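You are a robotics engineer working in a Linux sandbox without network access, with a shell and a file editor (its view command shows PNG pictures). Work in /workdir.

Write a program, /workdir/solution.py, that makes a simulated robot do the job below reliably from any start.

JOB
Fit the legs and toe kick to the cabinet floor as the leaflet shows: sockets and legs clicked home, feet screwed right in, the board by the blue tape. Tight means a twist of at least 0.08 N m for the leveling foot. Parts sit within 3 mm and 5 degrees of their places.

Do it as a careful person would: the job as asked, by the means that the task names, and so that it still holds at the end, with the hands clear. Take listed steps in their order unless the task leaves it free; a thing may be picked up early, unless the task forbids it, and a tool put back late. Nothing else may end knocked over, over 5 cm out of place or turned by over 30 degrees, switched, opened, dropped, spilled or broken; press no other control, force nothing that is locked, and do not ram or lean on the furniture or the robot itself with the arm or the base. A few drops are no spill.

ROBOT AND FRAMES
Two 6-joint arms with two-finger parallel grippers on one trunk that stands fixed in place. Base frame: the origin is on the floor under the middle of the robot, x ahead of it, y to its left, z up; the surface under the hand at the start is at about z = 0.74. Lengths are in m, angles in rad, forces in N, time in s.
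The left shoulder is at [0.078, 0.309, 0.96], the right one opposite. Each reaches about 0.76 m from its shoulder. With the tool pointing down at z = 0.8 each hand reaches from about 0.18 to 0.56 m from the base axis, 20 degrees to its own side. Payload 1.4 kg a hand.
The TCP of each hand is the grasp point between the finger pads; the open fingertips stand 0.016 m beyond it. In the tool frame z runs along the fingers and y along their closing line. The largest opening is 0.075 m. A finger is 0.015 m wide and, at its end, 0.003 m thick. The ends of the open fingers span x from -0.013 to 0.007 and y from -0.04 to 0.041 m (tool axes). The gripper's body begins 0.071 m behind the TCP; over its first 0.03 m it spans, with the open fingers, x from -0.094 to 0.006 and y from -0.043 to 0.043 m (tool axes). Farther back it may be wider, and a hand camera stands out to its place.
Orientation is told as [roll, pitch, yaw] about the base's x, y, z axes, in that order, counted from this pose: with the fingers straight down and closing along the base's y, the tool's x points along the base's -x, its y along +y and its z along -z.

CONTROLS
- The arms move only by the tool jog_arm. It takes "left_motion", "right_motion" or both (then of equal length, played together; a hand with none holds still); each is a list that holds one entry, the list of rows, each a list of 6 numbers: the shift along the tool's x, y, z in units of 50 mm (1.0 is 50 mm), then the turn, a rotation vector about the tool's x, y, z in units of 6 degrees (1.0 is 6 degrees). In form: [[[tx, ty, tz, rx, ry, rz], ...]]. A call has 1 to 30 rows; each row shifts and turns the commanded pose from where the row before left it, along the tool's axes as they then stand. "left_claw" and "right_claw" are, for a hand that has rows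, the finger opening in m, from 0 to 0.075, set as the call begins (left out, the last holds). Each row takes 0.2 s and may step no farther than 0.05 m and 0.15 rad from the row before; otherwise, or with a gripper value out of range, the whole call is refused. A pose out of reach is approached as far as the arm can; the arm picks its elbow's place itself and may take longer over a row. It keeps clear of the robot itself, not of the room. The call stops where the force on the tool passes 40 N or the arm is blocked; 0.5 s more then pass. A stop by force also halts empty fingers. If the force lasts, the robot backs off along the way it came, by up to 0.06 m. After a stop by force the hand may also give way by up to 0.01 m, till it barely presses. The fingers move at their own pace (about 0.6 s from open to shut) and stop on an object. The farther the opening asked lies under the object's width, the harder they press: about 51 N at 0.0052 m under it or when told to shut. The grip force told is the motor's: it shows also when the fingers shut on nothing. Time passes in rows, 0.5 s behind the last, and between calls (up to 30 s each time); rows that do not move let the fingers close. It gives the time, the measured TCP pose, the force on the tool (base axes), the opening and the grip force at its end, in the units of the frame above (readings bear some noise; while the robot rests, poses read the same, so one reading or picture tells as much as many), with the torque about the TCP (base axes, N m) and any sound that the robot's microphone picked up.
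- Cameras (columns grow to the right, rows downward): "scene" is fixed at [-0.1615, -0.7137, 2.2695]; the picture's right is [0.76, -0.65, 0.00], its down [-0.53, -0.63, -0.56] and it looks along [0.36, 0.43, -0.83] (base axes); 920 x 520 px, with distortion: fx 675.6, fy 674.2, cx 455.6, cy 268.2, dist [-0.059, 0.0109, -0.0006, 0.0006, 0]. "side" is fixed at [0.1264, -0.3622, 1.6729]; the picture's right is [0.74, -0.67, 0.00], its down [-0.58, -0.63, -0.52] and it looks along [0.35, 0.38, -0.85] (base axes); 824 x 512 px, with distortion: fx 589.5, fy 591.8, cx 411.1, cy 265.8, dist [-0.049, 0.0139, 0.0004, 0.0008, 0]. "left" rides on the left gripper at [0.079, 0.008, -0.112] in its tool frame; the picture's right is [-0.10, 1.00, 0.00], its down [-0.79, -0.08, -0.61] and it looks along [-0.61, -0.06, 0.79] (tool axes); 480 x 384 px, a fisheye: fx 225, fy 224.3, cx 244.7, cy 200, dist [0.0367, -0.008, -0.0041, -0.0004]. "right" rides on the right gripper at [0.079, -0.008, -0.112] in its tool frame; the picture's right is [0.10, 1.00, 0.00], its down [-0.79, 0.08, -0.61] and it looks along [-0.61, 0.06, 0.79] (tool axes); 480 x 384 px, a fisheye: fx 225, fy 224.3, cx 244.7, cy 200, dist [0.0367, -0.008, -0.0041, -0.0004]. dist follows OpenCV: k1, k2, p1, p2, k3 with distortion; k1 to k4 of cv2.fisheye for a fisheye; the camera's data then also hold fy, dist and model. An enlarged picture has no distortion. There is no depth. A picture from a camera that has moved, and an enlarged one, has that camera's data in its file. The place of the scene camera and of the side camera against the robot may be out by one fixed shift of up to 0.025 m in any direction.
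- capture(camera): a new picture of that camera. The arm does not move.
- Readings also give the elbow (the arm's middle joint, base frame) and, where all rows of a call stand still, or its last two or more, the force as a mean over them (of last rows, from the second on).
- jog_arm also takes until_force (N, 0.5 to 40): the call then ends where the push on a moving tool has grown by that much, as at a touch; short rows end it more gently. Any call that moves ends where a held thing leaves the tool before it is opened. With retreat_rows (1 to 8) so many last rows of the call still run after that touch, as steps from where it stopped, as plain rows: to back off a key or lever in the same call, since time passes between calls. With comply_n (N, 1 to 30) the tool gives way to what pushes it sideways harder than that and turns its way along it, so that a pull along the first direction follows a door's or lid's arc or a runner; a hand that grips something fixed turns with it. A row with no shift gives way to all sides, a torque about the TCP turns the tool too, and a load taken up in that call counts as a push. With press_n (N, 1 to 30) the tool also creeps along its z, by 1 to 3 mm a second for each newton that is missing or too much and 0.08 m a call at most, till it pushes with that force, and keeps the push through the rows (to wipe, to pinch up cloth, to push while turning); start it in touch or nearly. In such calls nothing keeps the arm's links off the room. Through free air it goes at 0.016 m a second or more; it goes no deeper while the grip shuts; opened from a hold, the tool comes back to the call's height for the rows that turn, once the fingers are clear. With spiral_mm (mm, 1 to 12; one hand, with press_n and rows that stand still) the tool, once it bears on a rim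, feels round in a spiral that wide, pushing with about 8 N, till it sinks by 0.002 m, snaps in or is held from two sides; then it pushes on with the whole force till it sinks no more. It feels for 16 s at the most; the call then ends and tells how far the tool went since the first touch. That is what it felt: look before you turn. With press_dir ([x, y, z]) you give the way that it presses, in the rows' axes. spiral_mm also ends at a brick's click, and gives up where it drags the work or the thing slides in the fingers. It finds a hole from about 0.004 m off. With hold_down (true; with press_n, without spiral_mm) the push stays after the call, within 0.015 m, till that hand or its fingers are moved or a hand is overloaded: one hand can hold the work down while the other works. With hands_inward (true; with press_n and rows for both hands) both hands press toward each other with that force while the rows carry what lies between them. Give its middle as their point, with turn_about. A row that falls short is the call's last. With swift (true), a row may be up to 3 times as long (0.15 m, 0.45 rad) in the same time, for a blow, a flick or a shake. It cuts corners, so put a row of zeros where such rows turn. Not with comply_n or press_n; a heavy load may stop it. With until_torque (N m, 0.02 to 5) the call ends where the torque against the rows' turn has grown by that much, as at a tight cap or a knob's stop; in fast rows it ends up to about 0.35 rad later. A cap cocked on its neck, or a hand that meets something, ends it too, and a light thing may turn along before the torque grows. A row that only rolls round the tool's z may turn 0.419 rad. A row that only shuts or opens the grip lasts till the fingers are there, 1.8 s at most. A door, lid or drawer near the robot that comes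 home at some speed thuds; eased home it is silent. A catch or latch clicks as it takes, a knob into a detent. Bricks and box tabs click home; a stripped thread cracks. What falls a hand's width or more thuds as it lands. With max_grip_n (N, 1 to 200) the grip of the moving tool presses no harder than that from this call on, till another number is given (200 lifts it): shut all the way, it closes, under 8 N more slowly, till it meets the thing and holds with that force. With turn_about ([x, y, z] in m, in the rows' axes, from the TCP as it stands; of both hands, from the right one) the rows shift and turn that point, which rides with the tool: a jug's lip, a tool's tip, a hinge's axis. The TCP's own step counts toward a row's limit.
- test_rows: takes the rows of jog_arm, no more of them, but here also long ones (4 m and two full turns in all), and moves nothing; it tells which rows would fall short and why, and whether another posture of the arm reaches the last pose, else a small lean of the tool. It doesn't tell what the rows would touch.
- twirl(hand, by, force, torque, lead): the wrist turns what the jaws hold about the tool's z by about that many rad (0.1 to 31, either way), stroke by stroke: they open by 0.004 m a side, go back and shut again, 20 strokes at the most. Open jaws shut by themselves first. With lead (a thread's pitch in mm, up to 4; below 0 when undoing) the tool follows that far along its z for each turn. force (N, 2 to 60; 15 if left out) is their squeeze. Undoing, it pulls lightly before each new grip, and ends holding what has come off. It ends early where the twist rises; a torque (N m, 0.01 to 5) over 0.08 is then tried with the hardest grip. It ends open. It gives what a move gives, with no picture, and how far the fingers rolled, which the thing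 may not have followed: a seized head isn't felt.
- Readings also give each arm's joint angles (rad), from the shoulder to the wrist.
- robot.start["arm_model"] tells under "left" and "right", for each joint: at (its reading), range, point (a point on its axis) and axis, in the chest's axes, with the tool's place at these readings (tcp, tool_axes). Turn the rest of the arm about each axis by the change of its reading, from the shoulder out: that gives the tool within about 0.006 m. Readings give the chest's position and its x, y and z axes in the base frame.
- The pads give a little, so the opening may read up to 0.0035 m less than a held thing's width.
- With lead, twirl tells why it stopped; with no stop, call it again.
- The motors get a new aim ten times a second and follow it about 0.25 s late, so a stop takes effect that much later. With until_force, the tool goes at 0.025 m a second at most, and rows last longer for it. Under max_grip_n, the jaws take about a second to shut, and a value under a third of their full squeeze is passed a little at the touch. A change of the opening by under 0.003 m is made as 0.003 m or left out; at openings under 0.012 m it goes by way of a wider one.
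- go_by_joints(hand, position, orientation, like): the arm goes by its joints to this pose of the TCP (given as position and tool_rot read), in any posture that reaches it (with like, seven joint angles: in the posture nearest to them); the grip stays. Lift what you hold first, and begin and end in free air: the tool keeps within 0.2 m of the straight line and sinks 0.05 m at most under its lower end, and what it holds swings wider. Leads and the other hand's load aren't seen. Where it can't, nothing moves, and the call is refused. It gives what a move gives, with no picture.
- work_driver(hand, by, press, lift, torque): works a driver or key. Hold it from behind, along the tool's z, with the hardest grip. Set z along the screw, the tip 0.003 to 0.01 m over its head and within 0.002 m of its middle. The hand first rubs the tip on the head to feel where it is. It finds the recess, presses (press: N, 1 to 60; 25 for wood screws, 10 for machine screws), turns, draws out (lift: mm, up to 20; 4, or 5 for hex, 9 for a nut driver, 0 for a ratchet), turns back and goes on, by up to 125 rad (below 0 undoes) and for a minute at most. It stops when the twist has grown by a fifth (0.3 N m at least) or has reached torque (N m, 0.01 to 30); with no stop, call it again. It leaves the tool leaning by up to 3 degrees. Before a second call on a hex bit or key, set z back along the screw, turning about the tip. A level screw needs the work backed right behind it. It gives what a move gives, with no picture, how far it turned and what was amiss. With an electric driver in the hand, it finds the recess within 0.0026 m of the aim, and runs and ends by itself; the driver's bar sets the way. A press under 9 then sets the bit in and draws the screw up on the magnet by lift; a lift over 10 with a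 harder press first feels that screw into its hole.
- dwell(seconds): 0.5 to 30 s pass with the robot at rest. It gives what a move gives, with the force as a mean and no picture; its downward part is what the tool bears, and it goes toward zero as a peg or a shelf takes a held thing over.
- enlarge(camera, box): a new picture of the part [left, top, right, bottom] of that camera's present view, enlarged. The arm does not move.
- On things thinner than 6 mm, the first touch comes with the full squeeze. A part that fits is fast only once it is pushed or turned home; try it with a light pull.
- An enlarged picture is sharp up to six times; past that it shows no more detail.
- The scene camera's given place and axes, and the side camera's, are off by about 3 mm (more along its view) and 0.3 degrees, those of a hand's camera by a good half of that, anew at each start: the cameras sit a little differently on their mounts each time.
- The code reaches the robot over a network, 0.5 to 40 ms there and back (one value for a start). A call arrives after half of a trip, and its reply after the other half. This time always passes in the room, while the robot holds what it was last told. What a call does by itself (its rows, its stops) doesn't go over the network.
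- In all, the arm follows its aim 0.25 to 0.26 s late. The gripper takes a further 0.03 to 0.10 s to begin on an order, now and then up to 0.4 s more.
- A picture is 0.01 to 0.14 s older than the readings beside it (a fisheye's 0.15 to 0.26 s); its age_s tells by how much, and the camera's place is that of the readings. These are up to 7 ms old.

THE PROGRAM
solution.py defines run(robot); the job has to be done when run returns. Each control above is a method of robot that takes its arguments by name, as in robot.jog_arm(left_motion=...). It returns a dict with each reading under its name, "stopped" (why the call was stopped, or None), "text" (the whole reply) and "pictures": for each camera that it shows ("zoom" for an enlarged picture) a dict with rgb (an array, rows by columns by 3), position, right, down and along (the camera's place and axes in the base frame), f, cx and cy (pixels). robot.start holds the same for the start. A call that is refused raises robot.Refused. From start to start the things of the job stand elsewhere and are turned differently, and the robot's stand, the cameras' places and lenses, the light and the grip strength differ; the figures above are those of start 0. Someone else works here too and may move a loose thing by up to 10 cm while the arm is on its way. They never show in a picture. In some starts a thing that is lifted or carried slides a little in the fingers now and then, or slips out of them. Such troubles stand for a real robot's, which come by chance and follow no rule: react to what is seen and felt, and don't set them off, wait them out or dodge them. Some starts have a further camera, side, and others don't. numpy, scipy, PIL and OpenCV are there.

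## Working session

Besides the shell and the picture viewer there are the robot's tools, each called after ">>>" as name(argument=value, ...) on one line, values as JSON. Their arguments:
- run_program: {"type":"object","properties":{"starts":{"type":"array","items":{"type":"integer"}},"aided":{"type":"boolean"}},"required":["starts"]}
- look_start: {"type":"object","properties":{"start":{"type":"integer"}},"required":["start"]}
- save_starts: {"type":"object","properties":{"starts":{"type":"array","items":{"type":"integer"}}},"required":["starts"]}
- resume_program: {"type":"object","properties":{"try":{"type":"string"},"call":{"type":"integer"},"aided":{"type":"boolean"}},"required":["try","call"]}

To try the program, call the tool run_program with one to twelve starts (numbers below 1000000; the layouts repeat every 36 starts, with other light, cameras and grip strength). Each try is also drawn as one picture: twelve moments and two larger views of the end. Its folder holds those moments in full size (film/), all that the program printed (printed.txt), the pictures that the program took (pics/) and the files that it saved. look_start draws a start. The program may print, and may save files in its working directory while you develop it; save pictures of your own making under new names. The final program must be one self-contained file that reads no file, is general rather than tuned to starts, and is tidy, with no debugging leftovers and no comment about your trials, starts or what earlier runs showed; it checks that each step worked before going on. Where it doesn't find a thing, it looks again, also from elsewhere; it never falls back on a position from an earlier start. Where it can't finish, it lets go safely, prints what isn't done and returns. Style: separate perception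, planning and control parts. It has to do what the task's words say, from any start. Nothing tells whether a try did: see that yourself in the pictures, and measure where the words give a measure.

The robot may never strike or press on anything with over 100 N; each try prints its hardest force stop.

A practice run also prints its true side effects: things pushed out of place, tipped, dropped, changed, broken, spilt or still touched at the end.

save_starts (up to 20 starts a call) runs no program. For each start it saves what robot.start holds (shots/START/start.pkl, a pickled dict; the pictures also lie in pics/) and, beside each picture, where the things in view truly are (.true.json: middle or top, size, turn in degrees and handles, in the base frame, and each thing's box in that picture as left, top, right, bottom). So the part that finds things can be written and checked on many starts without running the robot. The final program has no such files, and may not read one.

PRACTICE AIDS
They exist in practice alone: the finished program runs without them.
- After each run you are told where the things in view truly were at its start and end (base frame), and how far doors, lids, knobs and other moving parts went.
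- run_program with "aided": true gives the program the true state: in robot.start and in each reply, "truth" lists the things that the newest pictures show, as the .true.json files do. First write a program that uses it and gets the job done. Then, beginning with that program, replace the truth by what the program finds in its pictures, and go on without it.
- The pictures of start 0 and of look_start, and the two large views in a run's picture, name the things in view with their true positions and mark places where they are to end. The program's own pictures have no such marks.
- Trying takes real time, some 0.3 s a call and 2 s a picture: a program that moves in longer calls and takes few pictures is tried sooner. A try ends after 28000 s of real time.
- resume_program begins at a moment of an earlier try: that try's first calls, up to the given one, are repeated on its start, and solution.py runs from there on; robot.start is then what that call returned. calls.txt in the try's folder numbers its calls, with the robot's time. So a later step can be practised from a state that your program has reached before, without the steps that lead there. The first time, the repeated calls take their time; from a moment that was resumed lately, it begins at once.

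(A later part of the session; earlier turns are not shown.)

```bash
cd /workdir && cat src/b_see.py
```

```text
# ======================================================================================
# Perception
# ======================================================================================


def picture_pose(picture):
    """The pose of a picture's camera, as the robot reads it."""
    pose = shift(*picture["position"])
    pose[:3, :3] = Rotation.from_matrix(np.c_[picture["right"], picture["down"], picture["along"]]).as_matrix()
    return pose


class View:
    """A picture from a hand camera; mount is the camera's pose in the tool frame."""

    def __init__(self, picture, linkage, mount, opening):
        self.linkage, self.mount = linkage, mount
        self.joints = linkage.backward(picture_pose(picture) @ inverse(mount))
        self.rgb = np.asarray(picture["rgb"], np.float32)
        self.log = np.log(self.rgb + 10)
        self.focal = np.array([picture["f"], picture.get("fy") or picture["f"]])
        self.centre = np.array([picture["cx"], picture["cy"]])
        self.fisheye = picture["dist"] if picture.get("model") == "fisheye" else None
        self.size = np.array(self.rgb.shape[1::-1])
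        self.update_pose()
        self.open = self._open_pixels(opening)

    def update_pose(self):
        self.pose = self.linkage.camera_pose(self.joints, self.mount)

    @property
    def eye(self):
        return place_of(self.pose)

    def _bent(self, angle):
        return angle * np.polyval([*self.fisheye[::-1], 1.0], angle ** 2)

    def pixels_of(self, local):
        if self.fisheye is None:
            return self.centre + self.focal * local[..., :2] / np.maximum(local[..., 2:], 1e-3)
        off_axis = np.hypot(local[..., 0], local[..., 1]) + 1e-12
        angle = np.minimum(np.arctan2(off_axis, local[..., 2]), 1.5)
        return self.centre + self.focal * local[..., :2] * (self._bent(angle) / off_axis)[..., None]

    def project(self, points):
        return self.pixels_of((points - self.eye) @ self.pose[:3, :3])

    def on_plane(self, pixels, height):
        """Where the rays of these pixels meet a level plane."""
        flat = (np.asarray(pixels, float) - self.centre) / self.focal
        if self.fisheye is not None:
            angles = np.linspace(0, 1.5, 150)
            flat = unit(flat) * np.tan(np.interp(np.linalg.norm(flat, axis=-1, keepdims=True), self._bent(angles), angles))
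        rays = np.concatenate([flat, np.ones_like(flat[..., :1])], -1) @ self.pose[:3, :3].T
        return self.eye + rays * (height - self.eye[2]) / np.minimum(rays[..., 2:], -1e-3)

    def scale(self, point):
        """Pixels per metre at a point."""
        return self.focal[0] / np.linalg.norm(point - self.eye)

    def fill(self, mask, pixels, value):
        hull = cv2.convexHull(np.clip(pixels, -4000, 4000).round().astype(np.int32))
        cv2.fillConvexPoly(mask, hull, value)

    def _open_pixels(self, opening):
        """Mask of the pixels that show neither the robot's hand nor the rim of the lens."""
        mask = np.zeros(self.rgb.shape[:2], np.uint8)
        mask[3:-3, 3:-3] = 1
        if self.fisheye is not None:
            mask &= cv2.circle(np.zeros_like(mask), tuple(int(c) for c in self.centre), int(1.1 * self.focal[0]), 1, -1)
        bodies = [HAND_BODY.corners()]
        for side, outline in itertools.product((-1, 1), (FINGER[:4], FINGER[2:6], FINGER[4:])):
            x, z, thickness = outline.T
            bodies.append(np.vstack([np.c_[x, side * (opening / 2 + out), z] for out in (0 * x, thickness)]))
        for corners in bodies:
            padded = (corners[:, None] + 2.5 * MM * np.vstack([np.eye(3), -np.eye(3)])).reshape(-1, 3)
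            spans = (corners[:, None] + corners[None]).reshape(-1, 3) / 2
            self.fill(mask, self.pixels_of(apply(inverse(self.mount), np.vstack([padded, spans]))), 0)
        return mask.astype(np.float32)

    def meets(self, points, thing, margin):
        """The multiple of the way to each point at which the sight meets a thing, swollen by the margin."""
        rays, entries = points - self.eye, np.full(len(points), np.inf)
        near = np.linalg.norm(np.cross(unit(rays), thing.middle - self.eye), axis=1) < thing.shape.radius + 2 * margin
        if near.any():
            entries[near] = thing.shape.entry(apply(inverse(thing.pose), self.eye), rays[near] @ thing.pose[:3, :3], -margin)
        return entries

    def shows(self, points, others=(), tint=np.zeros(3)):
        """Which points are in the picture, not hidden by the hand or the others, and not seen against a like tint."""
        seen = sample(self.open, self.project(points)) > 0.5
        for thing in others:
            seen &= self.meets(points, thing, 1 * MM) > (9.0 if unit(thing.shape.tints[0]) @ unit(tint) > 0.85 else 0.985)
        return seen


def sample(image, pixels):
    """Image values at an array of pixel places; zero outside the image."""
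    if pixels.size == 0:
        return np.zeros(pixels.shape[:-1] + image.shape[2:])
    grid = pixels.reshape(-1, pixels.shape[-2] if pixels.ndim > 1 else 1, 2).astype(np.float32)
    return cv2.remap(image, grid, None, cv2.INTER_LINEAR).reshape(pixels.shape[:-1] + image.shape[2:])


class Outline:
    """The edges of a shape that a view should show, and how they move in it when the shape moves."""

    def __init__(self, view, shape, pose, others=()):
        eye = apply(inverse(pose), view.eye)
        edges = np.vstack([shape.edges] + [self._flanks(solid, eye, shape.spacing) for solid in shape.solids if solid.round])
        rays = edges[:, :3] - eye
        if shape.flat:
            side = edges[:, 2] * (np.cross(edges[:, 3:], UP) * rays).sum(1) * view.focal[0] / (rays ** 2).sum(1)
            seen = (edges[:, 2] == 0) | (side > 3)  # a lower edge shows where the side over it is some pixels wide
        else:
            seen = shape.entry(eye, rays, 0.3 * MM) > 1
        seen &= np.linalg.norm(np.cross(edges[:, 3:], unit(rays)), axis=1) > 0.2
        self.expected = np.count_nonzero(seen)
        seen &= view.shows(apply(pose, edges[:, :3]), others, shape.tints[0])
        edges, rays = edges[seen], rays[seen]
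        across = np.cross(edges[:, 3:], UP) if shape.flat else unit(np.cross(edges[:, 3:], rays))
        if shape.flat:
            self.border = np.ones(len(edges), bool)
        else:
            ahead, behind = (np.isfinite(shape.entry(eye, rays + side * 1.2 * MM * across)) for side in (1, -1))
            self.border = ahead != behind
            across[ahead & ~behind] *= -1
        self.view, self.shape = view, shape
        self.points, self.tangents, self.across = edges[:, :3], edges[:, 3:], across
        self.move_to(pose)

    @staticmethod
    def _flanks(solid, eye, spacing):
        """The two lines along which the sight grazes a cylinder."""
        radius, (bottom, top) = solid.half[0] / MM, (solid.middle[2] + np.array([-1, 1]) * solid.half[2]) / MM
        spread = np.arccos(min(1.0, solid.half[0] / (np.hypot(*eye[:2]) + 1e-9)))
        feet = [radius * np.array([np.cos(a), np.sin(a)]) for a in np.arctan2(eye[1], eye[0]) + np.array([-spread, spread])]
        return np.vstack([line((*foot, bottom), (*foot, top), spacing) for foot in feet])[:None if spread > 0.2 else 0]

    def move_to(self, pose):
        """Project the edges anew; flow tells how their pixels follow a twist about the shape's middle."""
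        points, rotation = apply(pose, self.points), pose[:3, :3]
        self.pixels = self.view.project(points)
        slope = np.stack([self.view.project(points + 1e-5 * axis) - self.pixels for axis in np.eye(3)], -1) / 1e-5
        tangents = unit(np.einsum("nij,nj->ni", slope, self.tangents @ rotation.T))
        self.normals = tangents[:, ::-1] * [1, -1]
        self.normals *= np.sign(np.einsum("ni,nij,nj->n", self.normals, slope, self.across @ rotation.T))[:, None]
        levers = points - apply(pose, self.shape.middle)
        self.flow = np.concatenate([slope, np.cross(levers[:, None], slope)], -1)
        self.normal_flow = np.einsum("ni,nij->nj", self.normals, self.flow)
        self.scale = self.view.scale(apply(pose, self.shape.middle))

    @cached_property
    def tinted(self):
        return self.view.log @ self.shape.tints.T

    def contrasts(self, twists):
        """The mean contrast along the border after each twist, taken over a width that suits their spread."""
        used, view = np.flatnonzero(self.border), self.view
        used = used[::1 + len(used) // 160]
        reaches = np.maximum(np.array([1.3, self.shape.spacing * (4.8 if self.shape.flat else 1.6)]) * MM * self.scale, [1.5, 2.0])
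        reach = np.clip(0.7 * np.sqrt(np.mean((twists @ self.normal_flow[used].T) ** 2)), *reaches)
        image = np.atleast_3d(cv2.blur(self.tinted, (2 * int(0.7 * reach) + 1,) * 2))
        pixels = self.pixels[used] + (twists @ self.flow[used].reshape(-1, 6).T).reshape(len(twists), -1, 2)
        inner, outer = pixels - reach * self.normals[used], pixels + reach * self.normals[used]
        contrast = np.tanh(1.3 * (sample(image, inner) - sample(image, outer)).max(-1))
        return (contrast * sample(view.open, inner) * sample(view.open, outer)).mean(1)


def outlines_in(looks, shape, pose):
    """A shape's outline in each view that shows enough of it. Looks are views, each with the things that may hide it there."""
    outlines = (Outline(view, shape, pose, others) for view, others in looks.items())
    return [outline for outline in outlines if np.count_nonzero(outline.border) >= 10]


@dataclass
class Sighting:
    pose: np.ndarray
    covariance: np.ndarray
    match: float  # share of the edges in view, or of the border alone, that the picture bears out
    detail: float  # that share of all those edges
    in_view: float  # share of the edges that nothing hides

    def good(self, match=0.55, in_view=0.25):
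        return self.match >= match and self.in_view >= in_view


def doubt(millimetres, degrees, frame=np.eye(4)):
    """Covariance of a twist from its standard deviations along and about a frame's axes."""
    axes = np.kron(np.eye(2), frame[:3, :3])
    sizes = np.r_[np.broadcast_to(millimetres, 3) * MM, np.broadcast_to(degrees, 3) * DEG]
    return axes @ np.diag(sizes ** 2) @ axes.T


def search(looks, shape, pose, covariance, rounds=7, count=500):
    """Coarse pose: draw poses round the guess and close in on those whose border has the most contrast."""
    outlines, random = outlines_in(looks, shape, pose), np.random.default_rng(0)
    information, spread, total, best = inverse(covariance), 2.0 * covariance, np.zeros(6), 0.0
    for _ in range(rounds if outlines else 0):
        twists = random.standard_normal((count, 6)) @ np.linalg.cholesky(spread).T
        twists[0] = 0
        scores = np.mean([outline.contrasts(twists) for outline in outlines], 0)
        order = np.argsort(0.004 * np.einsum("ni,ij,nj->n", twists + total, information, twists + total) - scores)
        elite = twists[order[:count // 16]]
        step, best = elite[:len(elite) // 3].mean(0), scores[order[0]]
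        spread = 1.3 * (elite - step).T @ (elite - step) / len(elite) + 0.04 * spread
        pose, total = moved(pose, step, apply(pose, shape.middle)), total + step
        for outline in outlines:
            outline.move_to(pose)
    return pose, float(best)


def find_edges(outline, reach):
    """Offset along each normal to the best edge within reach, and how clear that edge is."""
    steps = np.arange(-reach - 3, reach + 3.01, 0.5)
    colours = sample(outline.view.rgb, outline.pixels[:, None] + steps[:, None] * outline.normals[:, None]) + 10
    light = colours ** 1.6
    slope = np.linalg.norm(gaussian_filter1d(light, 1.6, axis=1, order=1), axis=2)
    change = gaussian_filter1d(np.log(colours), 1.6, axis=1, order=1) * 5
    contrast = np.where(outline.border[:, None], outline.shape.contrast(-change), 1.2 * np.linalg.norm(change, axis=2))
    peaks = np.zeros(slope.shape, bool)
    peaks[:, 1:-1] = (slope[:, 1:-1] >= slope[:, :-2]) & (slope[:, 1:-1] > slope[:, 2:])
    merit = peaks * (np.abs(steps) <= reach) * np.clip(contrast, 0, 0.8) * (1 - 0.5 * (steps / reach) ** 2)
    rows, best = np.arange(len(merit)), np.clip(merit.argmax(1), 1, len(steps) - 2)
    before, at, after = (slope[rows, best + k] for k in (-1, 0, 1))
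    offsets = steps[best] + 0.25 * np.clip((before - after) / np.minimum(before - 2 * at + after, -1e-6), -1, 1)
    return offsets, np.clip((merit[rows, best] - 0.08) / 0.2, 0, 1)


def refine(looks, shape, pose, guess, covariance):
    """Exact pose: fit the shape's edges to those of the pictures, starting near them."""
    information, centred = inverse(covariance), shift(*shape.middle)

    def edges(outline, width):
        """For each point: its offset from the picture's edge and its flow, both in grains; its clearness, its weight and its kind."""
        grain = max(0.6, shape.grain * outline.scale)
        offsets, clear = find_edges(outline, round(2 * width * grain) + 1)
        trust = clear * np.where(outline.border, 1, 0.6) / (1 + clear.sum() / (40 if shape.flat else 12))  # neighbouring points err alike
        return offsets / grain, outline.normal_flow / grain, clear, trust, outline.points[:, 2] == 0 if shape.flat else outline.border

    for width in (4.0, 2.5, 1.6, 1.0, 1.0):
        outlines = outlines_in(looks, shape, pose)
        if not outlines:
            return Sighting(guess, covariance, 0.0, 0.0, 0.0)
        offsets, flow, clear, trust, plain = map(np.concatenate, zip(*(edges(outline, width) for outline in outlines)))
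        strayed, twist = twist_between(guess @ centred, pose @ centred), np.zeros(6)
        for _ in range(4):
            weights = trust / (1 + ((offsets - flow @ twist) / width) ** 2) ** 2
            normal = flow.T @ (flow * weights[:, None]) + information
            twist = np.linalg.solve(normal, flow.T @ (weights * offsets) - information @ strayed)
        pose = moved(pose, twist, apply(pose, shape.middle))
    hits, expected = (np.abs(offsets - flow @ twist) < 1.6) & (clear > 0.4), sum(outline.expected for outline in outlines)
    return Sighting(pose, inverse(normal), max(hits[plain].sum() / max(plain.sum(), 1), hits.mean()), hits.mean(), len(hits) / expected)


def locate(looks, shape, guess, covariance):
    """Where a thing is that should be near the guess."""
    starts = [search(looks, shape, guess, covariance)[0], guess]
    sightings = [refine(looks, shape, starts[0], guess, covariance)]
    if sightings[0].detail < 0.97 if shape.flat else sightings[0].match < 0.85:
        starts[0] = search(looks, shape, guess, 2 * covariance, rounds=9, count=1200)[0]
        sightings += [refine(looks, shape, start, guess, covariance) for start in starts]
    return max(sightings, key=lambda sighting: (sighting.match + sighting.detail) * min(sighting.in_view, 0.5) ** 0.3)


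def locate_board(looks, guess, covariance):
    """Like locate; but since some of the board's long edges fit in many places, a middling fit is tried anew from round about."""
    best, random = locate(looks, BOARD, guess, covariance), np.random.default_rng(0)
    for twist in random.multivariate_normal(np.zeros(6), 2 * covariance, 6):
        if best.match < 0.85:
            start = search(looks, BOARD, moved(guess, twist, apply(guess, BOARD.middle)), covariance, rounds=9)[0]
            other = refine(looks, BOARD, start, guess, covariance)
            best = other if other.match > best.match + 0.05 else best
    return best


def carried(lever):
    """The matrix that takes a twist about one point to the same twist about a point that lies the lever away."""
    matrix = np.eye(6)
    matrix[:3, 3:] = np.cross(np.eye(3), lever).T
    return matrix


def pivot_doubt(lever, millimetres, degrees, frame=np.eye(4)):
    """Covariance of a thing's twist when it may shift, and turn about a pivot from which it lies the lever away."""
    return carried(lever) @ doubt(millimetres, degrees, frame) @ carried(lever).T


def camera_doubt(view, point, millimetres, degrees):
    """Covariance of a thing's seeming twist about a point, when the camera's own pose is in doubt."""
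    return pivot_doubt(point - view.eye, millimetres, degrees)


def from_above(view, image, xs, ys, height):
    """The image laid out on a level grid, and the mask of the cells that the view shows."""
    pixels = view.project(np.stack(np.broadcast_arrays(xs[None], ys[:, None], height), -1))
    return sample(image, pixels), sample(view.open, pixels)


def guess_panel(view, count=4):
    """The likeliest poses of a bright oblong with a blue strip on it."""
    cell = 6 * MM
    xs, ys = np.arange(-0.05, 0.95, cell), np.arange(-0.6, 0.8, cell)
    log, shown = from_above(view, view.log, xs, ys, PANEL_Z)
    bright, blue = log[..., 2], log[..., 2] - log[..., 0]
    bright = np.tanh(3 * (bright - np.percentile(bright[shown > 0], 95) + 0.4)) * shown
    blue = np.tanh(3 * np.maximum(blue - np.median(blue[bright > 0.5]) - 0.2, 0)) * shown
    grid = np.stack(np.meshgrid(*[np.arange(-48, 49) * cell] * 2, [0.0]), -1)[:, :, 0]
    found = []
    for yaw in np.arange(0, 360, 4) * DEG:
        x, y, _ = np.moveaxis(apply(turn("z", -yaw), grid), -1, 0) / MM
        outside = np.maximum(np.abs(x) - 205, np.abs(y) - 135)
        strip = (np.abs(x) < 100) & (np.abs(y - 86) < 16)
        inner, outer = (outside < 0) & (outside > -36), (outside > 0) & (outside < 36)
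        score = (cv2.filter2D(bright.astype(np.float32), -1, (inner / inner.sum() - outer / outer.sum()).astype(np.float32))
                 + cv2.filter2D(blue.astype(np.float32), -1, (strip / strip.sum()).astype(np.float32)))
        row, column = np.unravel_index(score.argmax(), score.shape)
        found.append((score.max(), shift(xs[column], ys[row], PANEL_Z) @ turn("z", yaw)))
    return [pose for _, pose in sorted(found, key=lambda item: -item[0])[:3 * count:3]]


def blobs(view, shape, middle, span, known):
    """Places within span of the middle where something of a shape's colour stands out, the clearest first."""
    cell, height = 4 * MM, TABLE_Z + 22 * MM
    xs, ys = (np.arange(centre - span, centre + span, cell) for centre in middle[:2])
    cells = np.stack(np.broadcast_arrays(xs[None], ys[:, None], height), -1).reshape(-1, 3)
    tinted, weight = from_above(view, view.log @ shape.tints.mean(0), xs, ys, height)
    for thing in known:
        weight *= np.isinf(view.meets(cells, thing, 4 * MM)).reshape(weight.shape)

    def mean(size):
        return cv2.GaussianBlur(tinted * weight, (0, 0), size / cell) / (cv2.GaussianBlur(weight, (0, 0), size / cell) + 0.05)

    response = (mean(13 * MM) - mean(45 * MM)) * cv2.GaussianBlur(weight, (0, 0), 8 * MM / cell)
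    rows, columns = np.nonzero((response > 0.2) & (response == cv2.dilate(response, np.ones((9, 9)))))
    order = np.argsort(-response[rows, columns])
    return [np.array([xs[column], ys[row], height]) for row, column in zip(rows[order], columns[order])]


def identify(view, shapes, spot, support, others, least=0.62):
    """Which of the shapes rests near the spot, and how; None if none of them matches that well."""
    found, aim_doubt = [], camera_doubt(view, spot, 3, 0.6)
    for shape, rest in [(shape, rest) for shape in shapes for rest in shape.rests]:
        tilt = lean_of(rest)
        count = 1 if shape.round and abs(np.sin(tilt)) < 0.1 else 8
        guesses = [shape.resting(spot, support, rest, k * (1 if shape is LEG else 2) * np.pi / count) for k in range(count)]
        trials = [(*search({view: others}, shape, guess, aim_doubt + doubt((spread, spread, 1), (1.5, 1.5, 18)), count=300 + 600 // count), guess)
                  for guess in guesses for spread in ((12, 4) if count == 1 else (12,))]
        for pose, score, guess in sorted(trials, key=lambda trial: -trial[1])[:2]:
            if score > 0.3:
                guess = moved(guess, twist_between(guess, pose) * [1, 1, 0, 0, 0, 1])
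                sighting = refine({view: others}, shape, pose, guess, aim_doubt + doubt((6, 6, 1), (2, 2, 10)))
                likely = 0.15 * (tilt == 0 and shape.round) - 0.1 * (tilt > 3)
                if sighting.match > 0.5 and has_colour(view, shape, sighting.pose, others):
                    found.append((sighting.match + 0.5 * sighting.detail + likely, sighting, shape))
    _, sighting, shape = max(found, key=lambda item: item[0], default=(0, None, None))
    return Thing(shape, sighting.pose, shape is not LEG) if found and sighting.good(max(least, 1.42 - sighting.in_view), 0.55) else None


def identify_askew(view, shapes, spot, support, others):
    """The like for a part that leans on something, in any attitude at all."""
    found, aim_doubt = [], camera_doubt(view, spot, 3, 0.6)
    for shape in shapes:
        guesses = [shape.resting(spot, support, turn("y", tilt * DEG) @ turn("z", spin * DEG), yaw * DEG)
                   for tilt in range(15, 180, 30) for yaw in np.linspace(0, 360, 3 + int(9 * np.sin(tilt * DEG)), endpoint=False)
                   for spin in range(0, 360, 360 if shape.round else 45)]
        trials = [search({view: others}, shape, guess, aim_doubt + doubt((10, 10, 3), 12), count=250) for guess in guesses]
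        for pose, _ in sorted(trials, key=lambda trial: -trial[1])[:12]:
            sighting = locate({view: others}, shape, pose, doubt(4, 8))
            if sighting.good(0.75, 0.6) and has_colour(view, shape, sighting.pose, others):
                found.append((sighting.match + sighting.detail, Thing(shape, sighting.pose, shape is not LEG)))
    return max(found, key=lambda item: item[0], default=(0, None))[1]


def has_colour(view, shape, pose, others):
    """Whether the inside of a shape's outline has that shape's colour, nearly all the way round."""
    outline = Outline(view, shape, pose, others)
    if np.count_nonzero(outline.border) < 10:
        return False
    pixels, across = outline.pixels[outline.border], outline.normals[outline.border] * 2 * MM * view.scale(place_of(pose))
    change = sample(view.log, pixels - across) - sample(view.log, pixels + across)
    least, usual = np.percentile(shape.contrast(change), [25, 50])
    brighter, on_wood = np.median(change.mean(1)), np.median(change[:, 2] - change[:, 0]) > 0.15
    if shape is FOOT:
        return least > (0.45 if on_wood else 0.25) and usual < 3 and (-0.3 if on_wood else -0.75) < brighter < 0.6
    return least > 0.28 and usual > 0.45 and (shape is CLIP or brighter < -0.22)


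def tell_ends(view, leg, others):
    """Settle which way round a leg is, if the view shows whether one of its ends is open."""
    upper = apply(inverse(leg.pose), view.eye)[2] > 40 * MM
    end = (leg.pose if upper else leg.pose @ LEG_FLIPPED) @ shift(0, 0, 80 * MM)
    bore = apply(end, np.vstack([circle(radius, 0, 12)[:, :3] for radius in (3, 6, 8.5)]))
    rim = apply(end, circle(13.3, 0, 24)[:, :3])
    if unit(view.eye - place_of(end)) @ end[:3, 2] > 0.25 and view.shows(np.vstack([bore, rim]), others).mean() > 0.9:
        grey = view.log.mean(2)
        depth = np.median(sample(grey, view.project(rim))) - np.percentile(sample(grey, view.project(bore)), 30)
        if depth > 0.3 or abs(depth) < 0.12:
            leg.pose = leg.pose if upper == (depth > 0.3) else leg.pose @ LEG_FLIPPED
            leg.ends_known = True


def find_channel(view, home, others):
    """The pose of a fitted clip that may be turned any way from its home; None if its channel is hidden."""
    others, trials = [*others, Thing(CLIP_RING, home)], []
    for guess in home @ turn("z", np.arange(0, 360, 20) * DEG):
        unsure = pivot_doubt(guess[:3, :3] @ CLIP_CHANNEL.middle, 1.0, (0.3, 0.3, 8))
        pose, score = search({view: others}, CLIP_CHANNEL, guess, unsure, rounds=5, count=160)
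        trials.append(((score - 0.3) * np.count_nonzero(Outline(view, CLIP_CHANNEL, pose, others).border), pose, unsure))
    _, pose, unsure = max(trials, key=lambda trial: trial[0])
    sighting = refine({view: others}, CLIP_CHANNEL, pose, pose, unsure)
    return home @ turn("z", yaw_of(inverse(home) @ sighting.pose)) if sighting.good(0.45, 0.3) else None


def calibrate(panel_pose, looks):
    """Fit the arms' errors and the panel's pose to (view, sighting of the panel) pairs; returns that pose."""
    linkages = list(dict.fromkeys(view.linkage for view, _ in looks))
    seen = []
    for view, sighting in looks:
        lever = carried(place_of(sighting.pose) - place_of(view.linkage.true_pose(view.joints)))
        play = lever @ view.linkage.jacobian(view.joints) * 0.15 * DEG
        weight = inverse(np.linalg.cholesky(sighting.covariance + play @ play.T + doubt(0.5, 0.05)))
        seen.append((view, inverse(view.pose) @ sighting.pose, weight))

    def panel_at(values):
        return shift(values[0], values[1], 0) @ level(panel_pose, PANEL_Z) @ turn("z", values[2])

    def misses(values):
        for linkage, errors in zip(linkages, values[3:].reshape(len(linkages), -1)):
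            linkage.errors = errors * Linkage.ERROR_SIZE
        usual = [place_of(linkage.true_pose(Linkage.USUAL) - linkage.forward(Linkage.USUAL)) / (5 * MM) for linkage in linkages]
        return np.concatenate([values[3:]] + usual + [
            weight @ twist_between(panel_at(values), view.linkage.camera_pose(view.joints, view.mount) @ local)
            for view, local, weight in seen])

    start = np.concatenate([np.zeros(3)] + [linkage.errors / Linkage.ERROR_SIZE for linkage in linkages])
    best = least_squares(misses, start, loss="cauchy", f_scale=3.0, x_scale="jac", max_nfev=25).x
    misses(best)
    for (view, sighting), (_, local, _) in zip(looks, seen):
        view.update_pose()
        sighting.pose = view.pose @ local
    return panel_at(best)


def find_rack(panel, sockets):
    """The pose of the strip in which the sockets stand: along the line that most of them are on, beside the panel."""
    spots = [apply(inverse(panel.pose), thing.middle)[:2] for thing in sockets if lean_of(thing.pose) < 0.1]
    best = 0, None
    for first, second in itertools.permutations([spot for spot in spots if abs(spot[0]) < 0.3], 2):
        along = unit(second - first)
        votes = sum(abs((spot - first) @ [along[1], -along[0]]) < 4 * MM for spot in spots)
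        if along[1] > np.cos(9 * DEG) and votes > best[0]:
            middle = first + along * (25 * MM - first[1])
            best = votes, level(panel.pose @ shift(*middle) @ turn("z", -np.arcsin(along[0])), TABLE_Z)
    return best[1]
```

```bash
cd /workdir && cat src/e_job.py
```

```text
# How far off a board in the hand may be, in millimetres and degrees: as it is, and when it may have slid in the fingers.
HELD_BOARD, SHIFTED_BOARD = ((2.5, 1.8, 2.5), (1.5, 1.2, 0.8)), ((10, 1.8, 8), (1.5, 4, 0.8))


class Scout:
    """Moves the arms through free air and keeps the world model true with their cameras."""

    # Spots to look at, in the panel's frame, and the kinds of part that are laid out there.
    PART_SPOTS = [((-0.33, -0.04), (SOCKET, LEG)), ((-0.33, 0.18), (SOCKET, LEG)), ((0.35, -0.04), (FOOT, CLIP)), ((0.35, 0.18), (FOOT, CLIP))]
    # Looks that show an arm's errors: place along the panel, distance, and bearing, slant and roll in degrees.
    TRIAL_LOOKS = [(0.05, 0.42, 0, 30, 0), (0.1, 0.33, 35, 25, -35), (0.1, 0.33, -35, 25, 35), (0.12, 0.3, 0, 55, 0),
                   (0.1, 0.3, 20, 10, 70), (0.1, 0.3, -20, 10, -70), (0.14, 0.26, 0, 15, 0), (0.24, 0.3, 0, 35, 0)]

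    def __init__(self, world, arms, planner):
        self.world, self.arms, self.planner = world, arms, planner

    def park(self, arm):
        if np.abs(arm.joints - PARKED).max() > 0.1:
            arm.travel(*self.planner.route(arm, PARKED, arm.width))

    def go(self, arm, joints, claw=None, alone=True, exact=True):
        """Bring an arm to these joint angles, or near them; the other one first gets out of the way."""
        if self.world.panel:
            self.world.move_panel(level(self.world.panel.pose, PANEL_Z))
        for other in self.arms:
            if alone and other is not arm and not other.load:
                self.park(other)
        if not arm.travel(*self.planner.route(arm, joints, max(arm.width, claw or 0)), claw) and exact:
            raise Setback(f"the {arm.side} arm fell short of its goal")

    def look_at(self, point, distance, arms=None, alone=True, **wishes):
        """Bring the best placed free hand's camera to bear on a point; returns the arm and its view, or None twice."""
        choices = [(*self.planner.viewpoint(arm, point, distance, alone=alone, **wishes), arm) for arm in arms or self.arms if not arm.load]
        _, joints, arm = min(choices, key=lambda choice: choice[0])
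        if joints is None:
            return None, None
        self.go(arm, joints, WIDEST, alone, exact=False)
        return arm, arm.view()

    def post_watcher(self, arm, point, distance, slant, hiders=(), across=False):
        """Have the other hand's camera look along the panel, or across it, at a point where this arm works; returns that other arm."""
        watcher = next(other for other in self.arms if other is not arm)
        outward, (along, sight) = point - watcher.linkage.base, self.world.panel.pose[:3, :2].T
        sight = sight if across else along * np.sign(along @ (arm.linkage.base - watcher.linkage.base))
        hiders = [*hiders, *arm.body()] + [thing for thing in self.world.things() if thing.shape in (BOARD, LEAFLET, FOOT)]
        bearing = np.clip(wrap(np.arctan2(sight[1], sight[0]) - np.arctan2(outward[1], outward[0])), -60 * DEG, 60 * DEG)
        if not self.look_at(point, distance, [watcher], False, bearing=bearing, slant=slant, hiders=hiders)[1]:
            raise Setback(f"the {watcher.side} hand finds no place from which to watch")
        return watcher

    def on_panel(self, x, y, z=0.0):
        return apply(self.world.panel.pose, np.array([x, y, z]))

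    # ---------------------------------------------------------------- the panel

    def find_panel(self):
        """Look over the table until the panel shows; returns the view and the sighting."""
        for slant, spot, arm in itertools.product((25, 40), [(0.42, 0.15), (0.42, -0.05), (0.42, 0.35)], self.arms):
            view = None if arm.load else self.look_at(np.r_[spot, PANEL_Z], 0.5, [arm], slant=slant * DEG)[1]
            if view:
                sightings = [locate({view: []}, PANEL, guess, camera_doubt(view, place_of(guess), 15, 3) + doubt(8, 1.5))
                             for guess in guess_panel(view)]
                best = max(sightings, key=lambda sighting: sighting.match * sighting.in_view)
                if best.good(0.6 if self.world.fitted else 0.7, 0.45):
                    return view, best
        raise Setback("the cabinet floor is not to be seen")

    def learn_arms(self):
        """Find the panel, and learn from looks at it where each hand truly is."""
        looks = [self.find_panel()]
        panel = self.world.panel = Thing(PANEL, calibrate(looks[0][1].pose, looks))
        self.guard_leaflet(panel.pose @ shift(0, 0.16, 0))
        for arm in sorted(self.arms, key=lambda arm: arm.linkage is not looks[0][0].linkage):
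            side = np.sign(apply(inverse(panel.pose), arm.linkage.base)[0])
            for along, distance, *angles in self.TRIAL_LOOKS:
                wishes = dict(zip(("bearing", "slant", "roll"), np.array(angles) * DEG))
                view = self.look_at(self.on_panel(side * along, 0), distance, [arm], **wishes)[1]
                if view:
                    known = sum(seen.linkage is arm.linkage for seen, _ in looks)
                    unsure = camera_doubt(view, place_of(panel.pose), *((18, 4), (12, 2.5), (7, 1.5))[min(known, 2)])
                    sighting = locate({view: []}, PANEL, panel.pose, unsure)
                    if sighting.good(0.7, 0.3):
                        looks.append((view, sighting))
                        panel.pose = calibrate(panel.pose, looks)
            if sum(view.linkage is arm.linkage for view, _ in looks) < 3:
                raise Setback(f"the {arm.side} hand has too poor a view of the cabinet floor")

    def check_panel(self):
        """Look whether the panel has been moved, with the hands kept high."""
        with self.world.hands_over(0.12):
            arm, view = self.look_at(place_of(self.world.panel.pose), 0.42)
            if not view or not self.match_panel(arm, view):
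                self.world.move_panel(self.find_panel()[1].pose)

    def in_the_way(self, arm, without=()):
        """The things that may hide something from an arm's camera."""
        for other in self.arms:
            if other.load:
                other.load.thing.pose = other.pose @ other.load.seat
        things = self.world.things() + [other.load.thing for other in self.arms if other.load]
        things += [part for other in self.arms if other is not arm for part in other.body()]
        return [thing for thing in things if thing not in without and thing.shape not in (PANEL, RACK, LEAFLET)]

    def match_panel(self, arm, view):
        """Set the panel, with all that is fitted to it, where this view shows it; returns the sighting, or None."""
        guess, others = self.world.panel.pose, self.in_the_way(arm)
        for slide in (3, 14):
            unsure = camera_doubt(view, place_of(guess), 4, 0.8) + doubt((slide, slide, 0.1), (0.1, 0.1, slide / 4))
            sighting = locate({view: others}, PANEL, guess, unsure)
            if sighting.good(0.62, 0.08):
                self.world.move_panel(sighting.pose)
                return sighting
        return None

    def sight_panel(self, arm, view):
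        sighting = self.match_panel(arm, view)
        if not sighting:
            raise Setback("the cabinet floor is not where it was")
        return sighting

    # ---------------------------------------------------------------- the board and the leaflet

    def guard_leaflet(self, board_pose):
        """Keep the hands out of all the room behind the board in which the leaflet may stand."""
        self.world.fixtures = [thing for thing in self.world.fixtures if thing.shape is not LEAFLET] + [
            Thing(LEAFLET, level(board_pose, TABLE_Z) @ shift(x, 0.045, 0) @ LEAFLET_LEAN) for x in (-0.1, 0.1)]

    def find_board(self, touched=False):
        """Look for the board behind the panel. One that has been touched may be in its clips or on the panel too, or stand askew."""
        known = [(inverse(self.world.panel.pose) @ thing.pose)[:2, 3] for thing in self.world.at_hand(BOARD)]
        self.world.loose = [thing for thing in self.world.loose if thing.shape is not BOARD]
        free, spots = doubt((25, 18, 1), (0.7, 0.3, 5)), [*known, *itertools.product((0, -0.08, 0.08), (0.2, 0.16, 0.25, 0.3))]
        guesses = [(shift(x, y, TABLE_Z - PANEL_Z), free) for x, y in spots if y > 0.135]
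        if touched:
            in_clips = inverse(self.world.panel.pose) @ self.world.home(BOARD, None) @ turn("x", -5 * DEG)
            guesses[1:1] = [(in_clips, pivot_doubt(BOARD.middle, (12, 1, 1), (4, 0.3, 0.3))), (np.eye(4), free)]
            guesses += [(shift(0, y, -10 * MM), doubt((25, 18, 6), (8, 2, 5))) for y in (0.15, 0.19)]
        for distance, slant in ((0.42, 35), (0.5, 50), (0.35, 20)):
            arm, view = self.look_at(self.on_panel(0, 0.17), distance, slant=slant * DEG)
            if view and self.match_panel(arm, view):
                look, best = self.panel_look(arm, view), None
                for guess, unsure in guesses:
                    sighting = locate_board(look, guess, unsure)
                    best = sighting if sighting.good(best.match + 0.02 if best else 0.62, 0.25) else best
                    if best and best.match > 0.85:
                        break
                if best:
                    board = Thing(BOARD, self.world.panel.pose @ best.pose)
                    self.world.loose.append(board)
                    if touched:
                        self.watch_board(arm)
                        closer = locate_board(self.board_looks(arm), best.pose, best.covariance + doubt((3, 4, 1), (3, 0.3, 1)))
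                        best = closer if closer.good(0.6, 0.05) else best
                    self.world.move_panel(level(self.world.panel.pose, PANEL_Z))
                    board.pose = self.world.panel.pose @ best.pose
                    return board
        raise Setback("the board is not to be seen")

    def find_leaflet(self, board):
        frame = level(board.pose, TABLE_Z)
        self.guard_leaflet(frame)
        view = self.look_at(apply(frame, np.array([0, 0.14, 0.15])), 0.55, slant=65 * DEG)[1]
        if view:
            unsure = doubt((18, 15, 2), (1.5, 0.4, 4), frame)
            best = max((locate({view: [board]}, LEAFLET, frame @ shift(x, 0.06, 0) @ LEAFLET_LEAN, unsure) for x in np.arange(-0.16, 0.17, 0.04)),
                       key=lambda sighting: sighting.match * sighting.in_view ** 0.3)
            if best.good(0.55, 0.25):
                self.world.fixtures = [thing for thing in self.world.fixtures if thing.shape is not LEAFLET] + [Thing(LEAFLET, best.pose)]

    # ---------------------------------------------------------------- the small parts

    def survey(self):
        """Find everything that is laid out on the table."""
        self.world.loose, self.world.panel_origin = [], place_of(self.world.panel.pose)
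        self.find_leaflet(self.find_board())
        for spot, shapes in self.PART_SPOTS:
            self.look_over(self.on_panel(*spot), shapes)
        rack = find_rack(self.world.panel, self.world.at_hand(SOCKET))
        if rack is not None:
            self.world.fixtures += [Thing(RACK, rack), Thing(RACK, rack @ shift(RACK_SPAN, 0, 0))]
        self.find_missing()
        self.world.ground = TABLE_Z

    def missing(self):
        held = [arm.load.thing.shape for arm in self.arms if arm.load]
        return [shape for shape in (SOCKET, LEG, FOOT, CLIP) if self.world.missing(shape) > held.count(shape)]

    def find_missing(self, rounds=2):
        """Look for parts that are not accounted for: where one was last seen, then everywhere, and again from other sides."""
        near, self.world.last_seen = self.world.last_seen, None
        spots = [self.on_panel(x, y) for (x, y), _ in self.PART_SPOTS] + [self.on_panel(x, y) for x in (-0.12, 0.12) for y in (-0.04, 0.18)]
        if near is not None:
            spots = [np.r_[near[:2], PANEL_Z]] + sorted(spots, key=lambda spot: np.linalg.norm(spot - near))
        with self.world.hands_over(0.08):
            for attempt, spot in itertools.product(range(rounds), spots):
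                if self.missing():
                    bearing, slant = self.planner.random.uniform((-50, -10), (50, 45)) if attempt else (0, 22)
                    self.look_over(spot, self.missing(), bearing=bearing * DEG, slant=slant * DEG)

    def look_into(self, shape, hole):
        """See whether a part that was lost over its place stands in it."""
        home, near = self.world.home(shape, hole), self.world.last_seen
        if not self.world.missing(shape) or near is not None and np.linalg.norm((near - place_of(home))[:2]) > 60 * MM:
            return
        arm, view = self.look_at(apply(home, shape.middle), 0.3, slant=45 * DEG)
        if view:
            self.sight_panel(arm, view)
            guess, others = self.world.home(shape, hole) @ shift(0, 0, 6 * MM), self.in_the_way(arm)
            zoom = arm.view(apply(guess, shape.middle), shape.radius + 30 * MM)
            sighting = locate({zoom: others}, shape, guess, doubt((1.5, 1.5, 5), (3, 3, 12)))
            if sighting.good(0.7, 0.25) and has_colour(zoom, shape, sighting.pose, others):
                self.world.loose.append(Thing(shape, sighting.pose))

    def look_over(self, spot, shapes, **wishes):
        """Enlarge each blot of the right colour round a spot, and note the parts that are found."""
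        arm, view = self.look_at(spot, 0.36, **wishes)
        for group in ((SOCKET, LEG), (FOOT,), (CLIP,)) if view else ():
            tried = []
            while len(tried) < 12 and set(group) & set(shapes) & set(self.missing()):
                others = self.in_the_way(arm)
                known = others + [thing for thing in self.world.fixtures if thing.shape is LEAFLET and CLIP not in group]
                seeds = [seed for seed in blobs(view, group[0], spot, 0.25, known)
                         if self.on_table(seed) and all(np.linalg.norm(seed - old) > 18 * MM for old in tried)]
                if not seeds:
                    break
                tried.append(seeds[0])
                support = self.world.support(seeds[0])
                seed = view.on_plane(view.project(seeds[0]), support + 22 * MM)
                zoom = arm.view(seed, 0.085)
                thing = identify(zoom, group, seed, support, others)
                if thing and thing.shape in self.missing() and all(np.linalg.norm(thing.middle - other.middle) > 25 * MM for other in others):
                    self.world.loose.append(thing)
                    if not thing.ends_known:
                        tell_ends(zoom, thing, others)

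    def on_table(self, point):
        x, y, _ = apply(inverse(self.world.panel.pose), point)
        return -0.56 < x < 0.62 and -0.26 < y < 0.44

    def sight(self, arm, thing, again=False):
        """Measure a loose thing anew, with less doubt if that is done again. If it is gone, strike it off."""
        shape, others, millimetres = thing.shape, self.in_the_way(arm, [thing]), 2.0 if again else 4.0
        view = arm.view(thing.middle, shape.radius + 25 * MM)
        unsure = camera_doubt(view, thing.middle, millimetres, 0.6) + doubt((millimetres, millimetres, 0.5), (0.6, 0.6, millimetres))
        sighting = locate({view: others}, shape, thing.pose, unsure)
        if sighting.match < 0.7 and (not again or sighting.match < 0.5):
            other = identify(view, [shape], thing.middle, self.world.support(thing.middle), others, sighting.match + 0.15)
            if other:
                thing.pose, thing.ends_known = other.pose, other.ends_known
                raise Setback(f"a {shape.name} lies otherwise than it seemed")
        strayed = np.linalg.norm(apply(sighting.pose, shape.middle) - thing.middle) > 12 * MM
        if not sighting.good(0.65 if strayed else 0.5, 0.1) or strayed and not has_colour(view, shape, sighting.pose, others):
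            self.world.lose(thing)
            raise Setback(f"a {shape.name} is not where it was")
        thing.pose = sighting.pose
        if not thing.ends_known:
            tell_ends(view, thing, others)

    def learn_ends(self, leg):
        """Look along a leg until it shows which of its ends is open."""
        axis = leg.pose[:3, 2]
        for aside, slant in itertools.product((0, 25, -25), (50, 35, 65)):
            if not leg.ends_known:
                arm = min(self.arms, key=lambda arm: np.linalg.norm(leg.middle - arm.linkage.base))
                bearing = wrap(2 * (np.arctan2(axis[1], axis[0]) - np.arctan2(*(leg.middle - arm.linkage.base)[1::-1]))) / 2
                if self.look_at(leg.middle, 0.26, [arm], bearing=bearing + aside * DEG, slant=slant * DEG)[1]:
                    self.sight(arm, leg)

    # ---------------------------------------------------------------- the work in hand

    def sight_load(self, arm, margin, view=None):
        """Measure how the held part sits between the fingers; returns whether the view shows it.

        It keeps its seat unless another one fits the picture better by the margin.
        """
        load, shape = arm.load, arm.load.thing.shape
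        others, guess = self.in_the_way(arm, [load.thing]), arm.pose @ load.seat
        view = view or arm.view(load.thing.middle, shape.radius + 15 * MM)

        def unsure(slide):
            spin = doubt(0.1, (0.1, 0.1, 4 * slide), guess)
            return doubt((2.5 * slide, min(1.5, 3 * slide), 2.5 * slide), (slide, 4 * slide, slide), arm.pose) + spin

        best = refine({view: others}, shape, guess, guess, unsure(0.12 if margin else 0.6))
        if margin:
            best.pose = guess
        for slide, lead in ((1, margin + 0.04), (3.5, max(margin, 0.25))):
            if best.match + best.detail + lead < 1.95:
                other = locate({view: others}, shape, guess, unsure(slide))
                if other.match + other.detail > max(best.match + best.detail + lead, 1.25):
                    best = other
        if best.good(0.55, 0.08):
            load.seat, load.thing.pose = inverse(arm.pose) @ best.pose, best.pose
        return best.good(0.55, 0.08)

    def sight_fitted(self, arm, view, thing, lean=1.0, rise=0.3, spin=0.1):
        """Measure a fitted part, which may lean about its hole, stand high or be turned by so many degrees and millimetres."""
        unsure = pivot_doubt((thing.middle - place_of(self.world.panel.pose)) * UP, (1, 1, rise), (lean, lean, spin)) + doubt(0.5, 0.05)
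        sighting = locate({view: self.in_the_way(arm, [thing])}, thing.shape, thing.pose, unsure)
        if sighting.good(0.5, 0.05):
            thing.pose = sighting.pose
        return sighting.good(0.5, 0.05)

    def gauge(self, arm, hole, lean):
        """Measure the held part and what is to take it, which may lean by so many degrees; returns the part's home."""
        shape = arm.load.thing.shape
        panel = self.sight_panel(arm, arm.view())
        home = self.world.home(shape, hole)
        top, bottom = apply(arm.load.thing.pose, 2 * shape.middle[2] * UP), apply(home, (DEPTH[shape] - 20 * MM) * UP)
        zoom = arm.view((top + bottom) / 2, np.linalg.norm(top - bottom) / 2 + 35 * MM)
        self.sight_load(arm, 0.4, zoom)
        if shape is SOCKET:
            closer = refine({zoom: self.in_the_way(arm)}, PANEL, panel.pose, panel.pose, panel.covariance)
            if closer.good(0.6, 0):
                self.world.move_panel(closer.pose)
            return self.world.home(shape, hole)
        receiver = self.world.fitted[RECEIVER[shape], hole]
        receiver.pose = self.world.home(receiver.shape, hole)
        self.sight_fitted(arm, zoom, receiver, lean)
        home = home @ turn("z", CLIP_LEAD)
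        return spun_like(receiver.pose @ shift(0, 0, HOME_HEIGHT[shape] - HOME_HEIGHT[receiver.shape]), home)

    def height_of_fitted(self, arm, shape, hole, rise=3.0):
        """Measure a part in its place; returns how far it stands over its home, or None if it is not seen there."""
        thing = self.world.fitted[shape, hole]
        self.sight_panel(arm, arm.view())
        before = thing.pose
        if not self.sight_fitted(arm, arm.view(thing.middle, shape.radius + 25 * MM), thing, 1.2, rise, 3.0):
            return None
        if shape.round:
            thing.pose = spun_like(thing.pose, before)
        return apply(inverse(self.world.home(shape, hole)), thing.middle)[2] - shape.middle[2]

    def check_clicked(self):
        """After a pop, look which of the parts that were clicked in has come out."""
        for arm in self.arms:
            arm.pops = 0
        for hole in HOLES:
            shape = next((shape for shape in (LEG, SOCKET) if (shape, hole) in self.world.fitted), None)
            arm = shape and (FOOT, hole) not in self.world.fitted and self.look_at(self.world.fitted[shape, hole].middle, 0.3, slant=45 * DEG)[0]
            if arm:
                height = self.height_of_fitted(arm, shape, hole)
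                if height is None or height > 2.5 * MM:
                    self.world.unfit(shape, hole)

    def clip_turn(self, watcher, hole):
        """The clockwise angle that takes a fitted clip to its home; None if its channel is hidden."""
        self.sight_panel(watcher, watcher.view())
        clip, home = self.world.fitted[CLIP, hole], self.world.home(CLIP, hole)
        zoom = watcher.view(apply(home, CLIP.middle), 75 * MM)
        pose = find_channel(zoom, home, self.in_the_way(watcher, [clip]))
        if pose is None:
            return None
        clip.pose = pose
        self.sight_fitted(watcher, zoom, clip, lean=0.3, spin=4)
        return yaw_of(inverse(home) @ clip.pose)

    # ---------------------------------------------------------------- the board at its place

    def watch_board(self, arm, face=False):
        """Have the other hand's camera watch the board from its end, or else look at its face."""
        self.post_watcher(arm, self.on_panel(0, 0.11, 0.04 + 0.07 * face), 0.5, 55 * DEG, across=face)

    def panel_look(self, arm, view):
        """Move a view into the panel's frame; returns it with the things that may hide the board in it."""
        frame = inverse(self.world.panel.pose)
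        view.pose = frame @ view.pose
        return {view: [Thing(thing.shape, frame @ thing.pose) for thing in self.in_the_way(arm) if thing.shape is not BOARD]}

    def board_looks(self, arm, all_round=False):
        """Views of the board in the panel's frame: the other hand's, from where it is or from all round, and this hand's own."""
        watcher, looks = next(other for other in self.arms if other is not arm), {}
        for face in (True, False) if all_round else (False,):
            with suppress(Setback):
                if all_round:
                    self.watch_board(arm, face)
                panel, view = self.world.panel.pose, watcher.view(self.on_panel(0, 0.06, 0.03), 0.27)
                self.sight_panel(watcher, view)
                looks |= self.panel_look(watcher, view)
                self.world.move_panel(panel)
        if not looks:
            raise Setback(f"the {watcher.side} hand has no view of the board")
        view = arm.view()
        self.match_panel(arm, view)
        return looks | self.panel_look(arm, view)

    def gauge_held_board(self, arm, anew=False):
        """Measure the held board, which lies flat between the pads but may have slid on them; returns its home."""
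        load, looks = arm.load, self.board_looks(arm, anew)
        tool, seat = inverse(self.world.panel.pose) @ arm.pose, load.seat
        seat = moved(seat, np.r_[0, 0, 0, turn_between(seat[:3, 1], np.array([0, np.sign(seat[1, 1]), 0]))], np.zeros(3))
        guess, best = tool @ shift(0, -seat[1, 3], 0) @ seat, None
        for sizes in (SHIFTED_BOARD,) if anew else (HELD_BOARD, SHIFTED_BOARD):
            sighting = locate_board(looks, guess, pivot_doubt(apply(guess, BOARD.middle) - place_of(tool), *sizes, guess))
            best = sighting if sighting.good(best.match + 0.1 if best else 0.48, 0.05) else best
            if best and best.match > 0.72:
                break
        if not best:
            raise Setback("the board in the hand can't be made out")
        load.seat, load.thing.pose = inverse(tool) @ best.pose, self.world.panel.pose @ best.pose
        return self.world.home(BOARD, None)

    def gauge_left_board(self, arm, board, all_round=False):
        """Measure the board that has been let go in its channels; returns the twist by which it is off its home, or None."""
        looks, middle = self.board_looks(arm, all_round), shift(*BOARD.middle)
        home = inverse(self.world.panel.pose) @ self.world.home(BOARD, None)
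        unsure = pivot_doubt(BOARD.middle, (6 if all_round else 2.5, 0.8, 0.7), (3, 0.2, 0.2))
        best = max((locate_board(looks, home @ shift(0, 0.5 * MM, 0) @ turn("x", -lean * DEG), unsure) for lean in (2, 9)),
                   key=lambda sighting: sighting.match)
        if not best.good(0.52, 0.05):
            return None
        board.pose = self.world.panel.pose @ best.pose
        return twist_between(home @ middle, best.pose @ middle)

    def inspect_board(self, board):
        """Bring both cameras to bear on the board in its channels, and measure it; from a second place if need be."""
        for distance, slant in ((0.3, 30), (0.4, 45)):
            arm = self.look_at(self.on_panel(0, 0.09, 0.04), distance, slant=slant * DEG)[0]
            if arm and (miss := self.gauge_left_board(arm, board, all_round=True)) is not None:
                return miss
        return None
```

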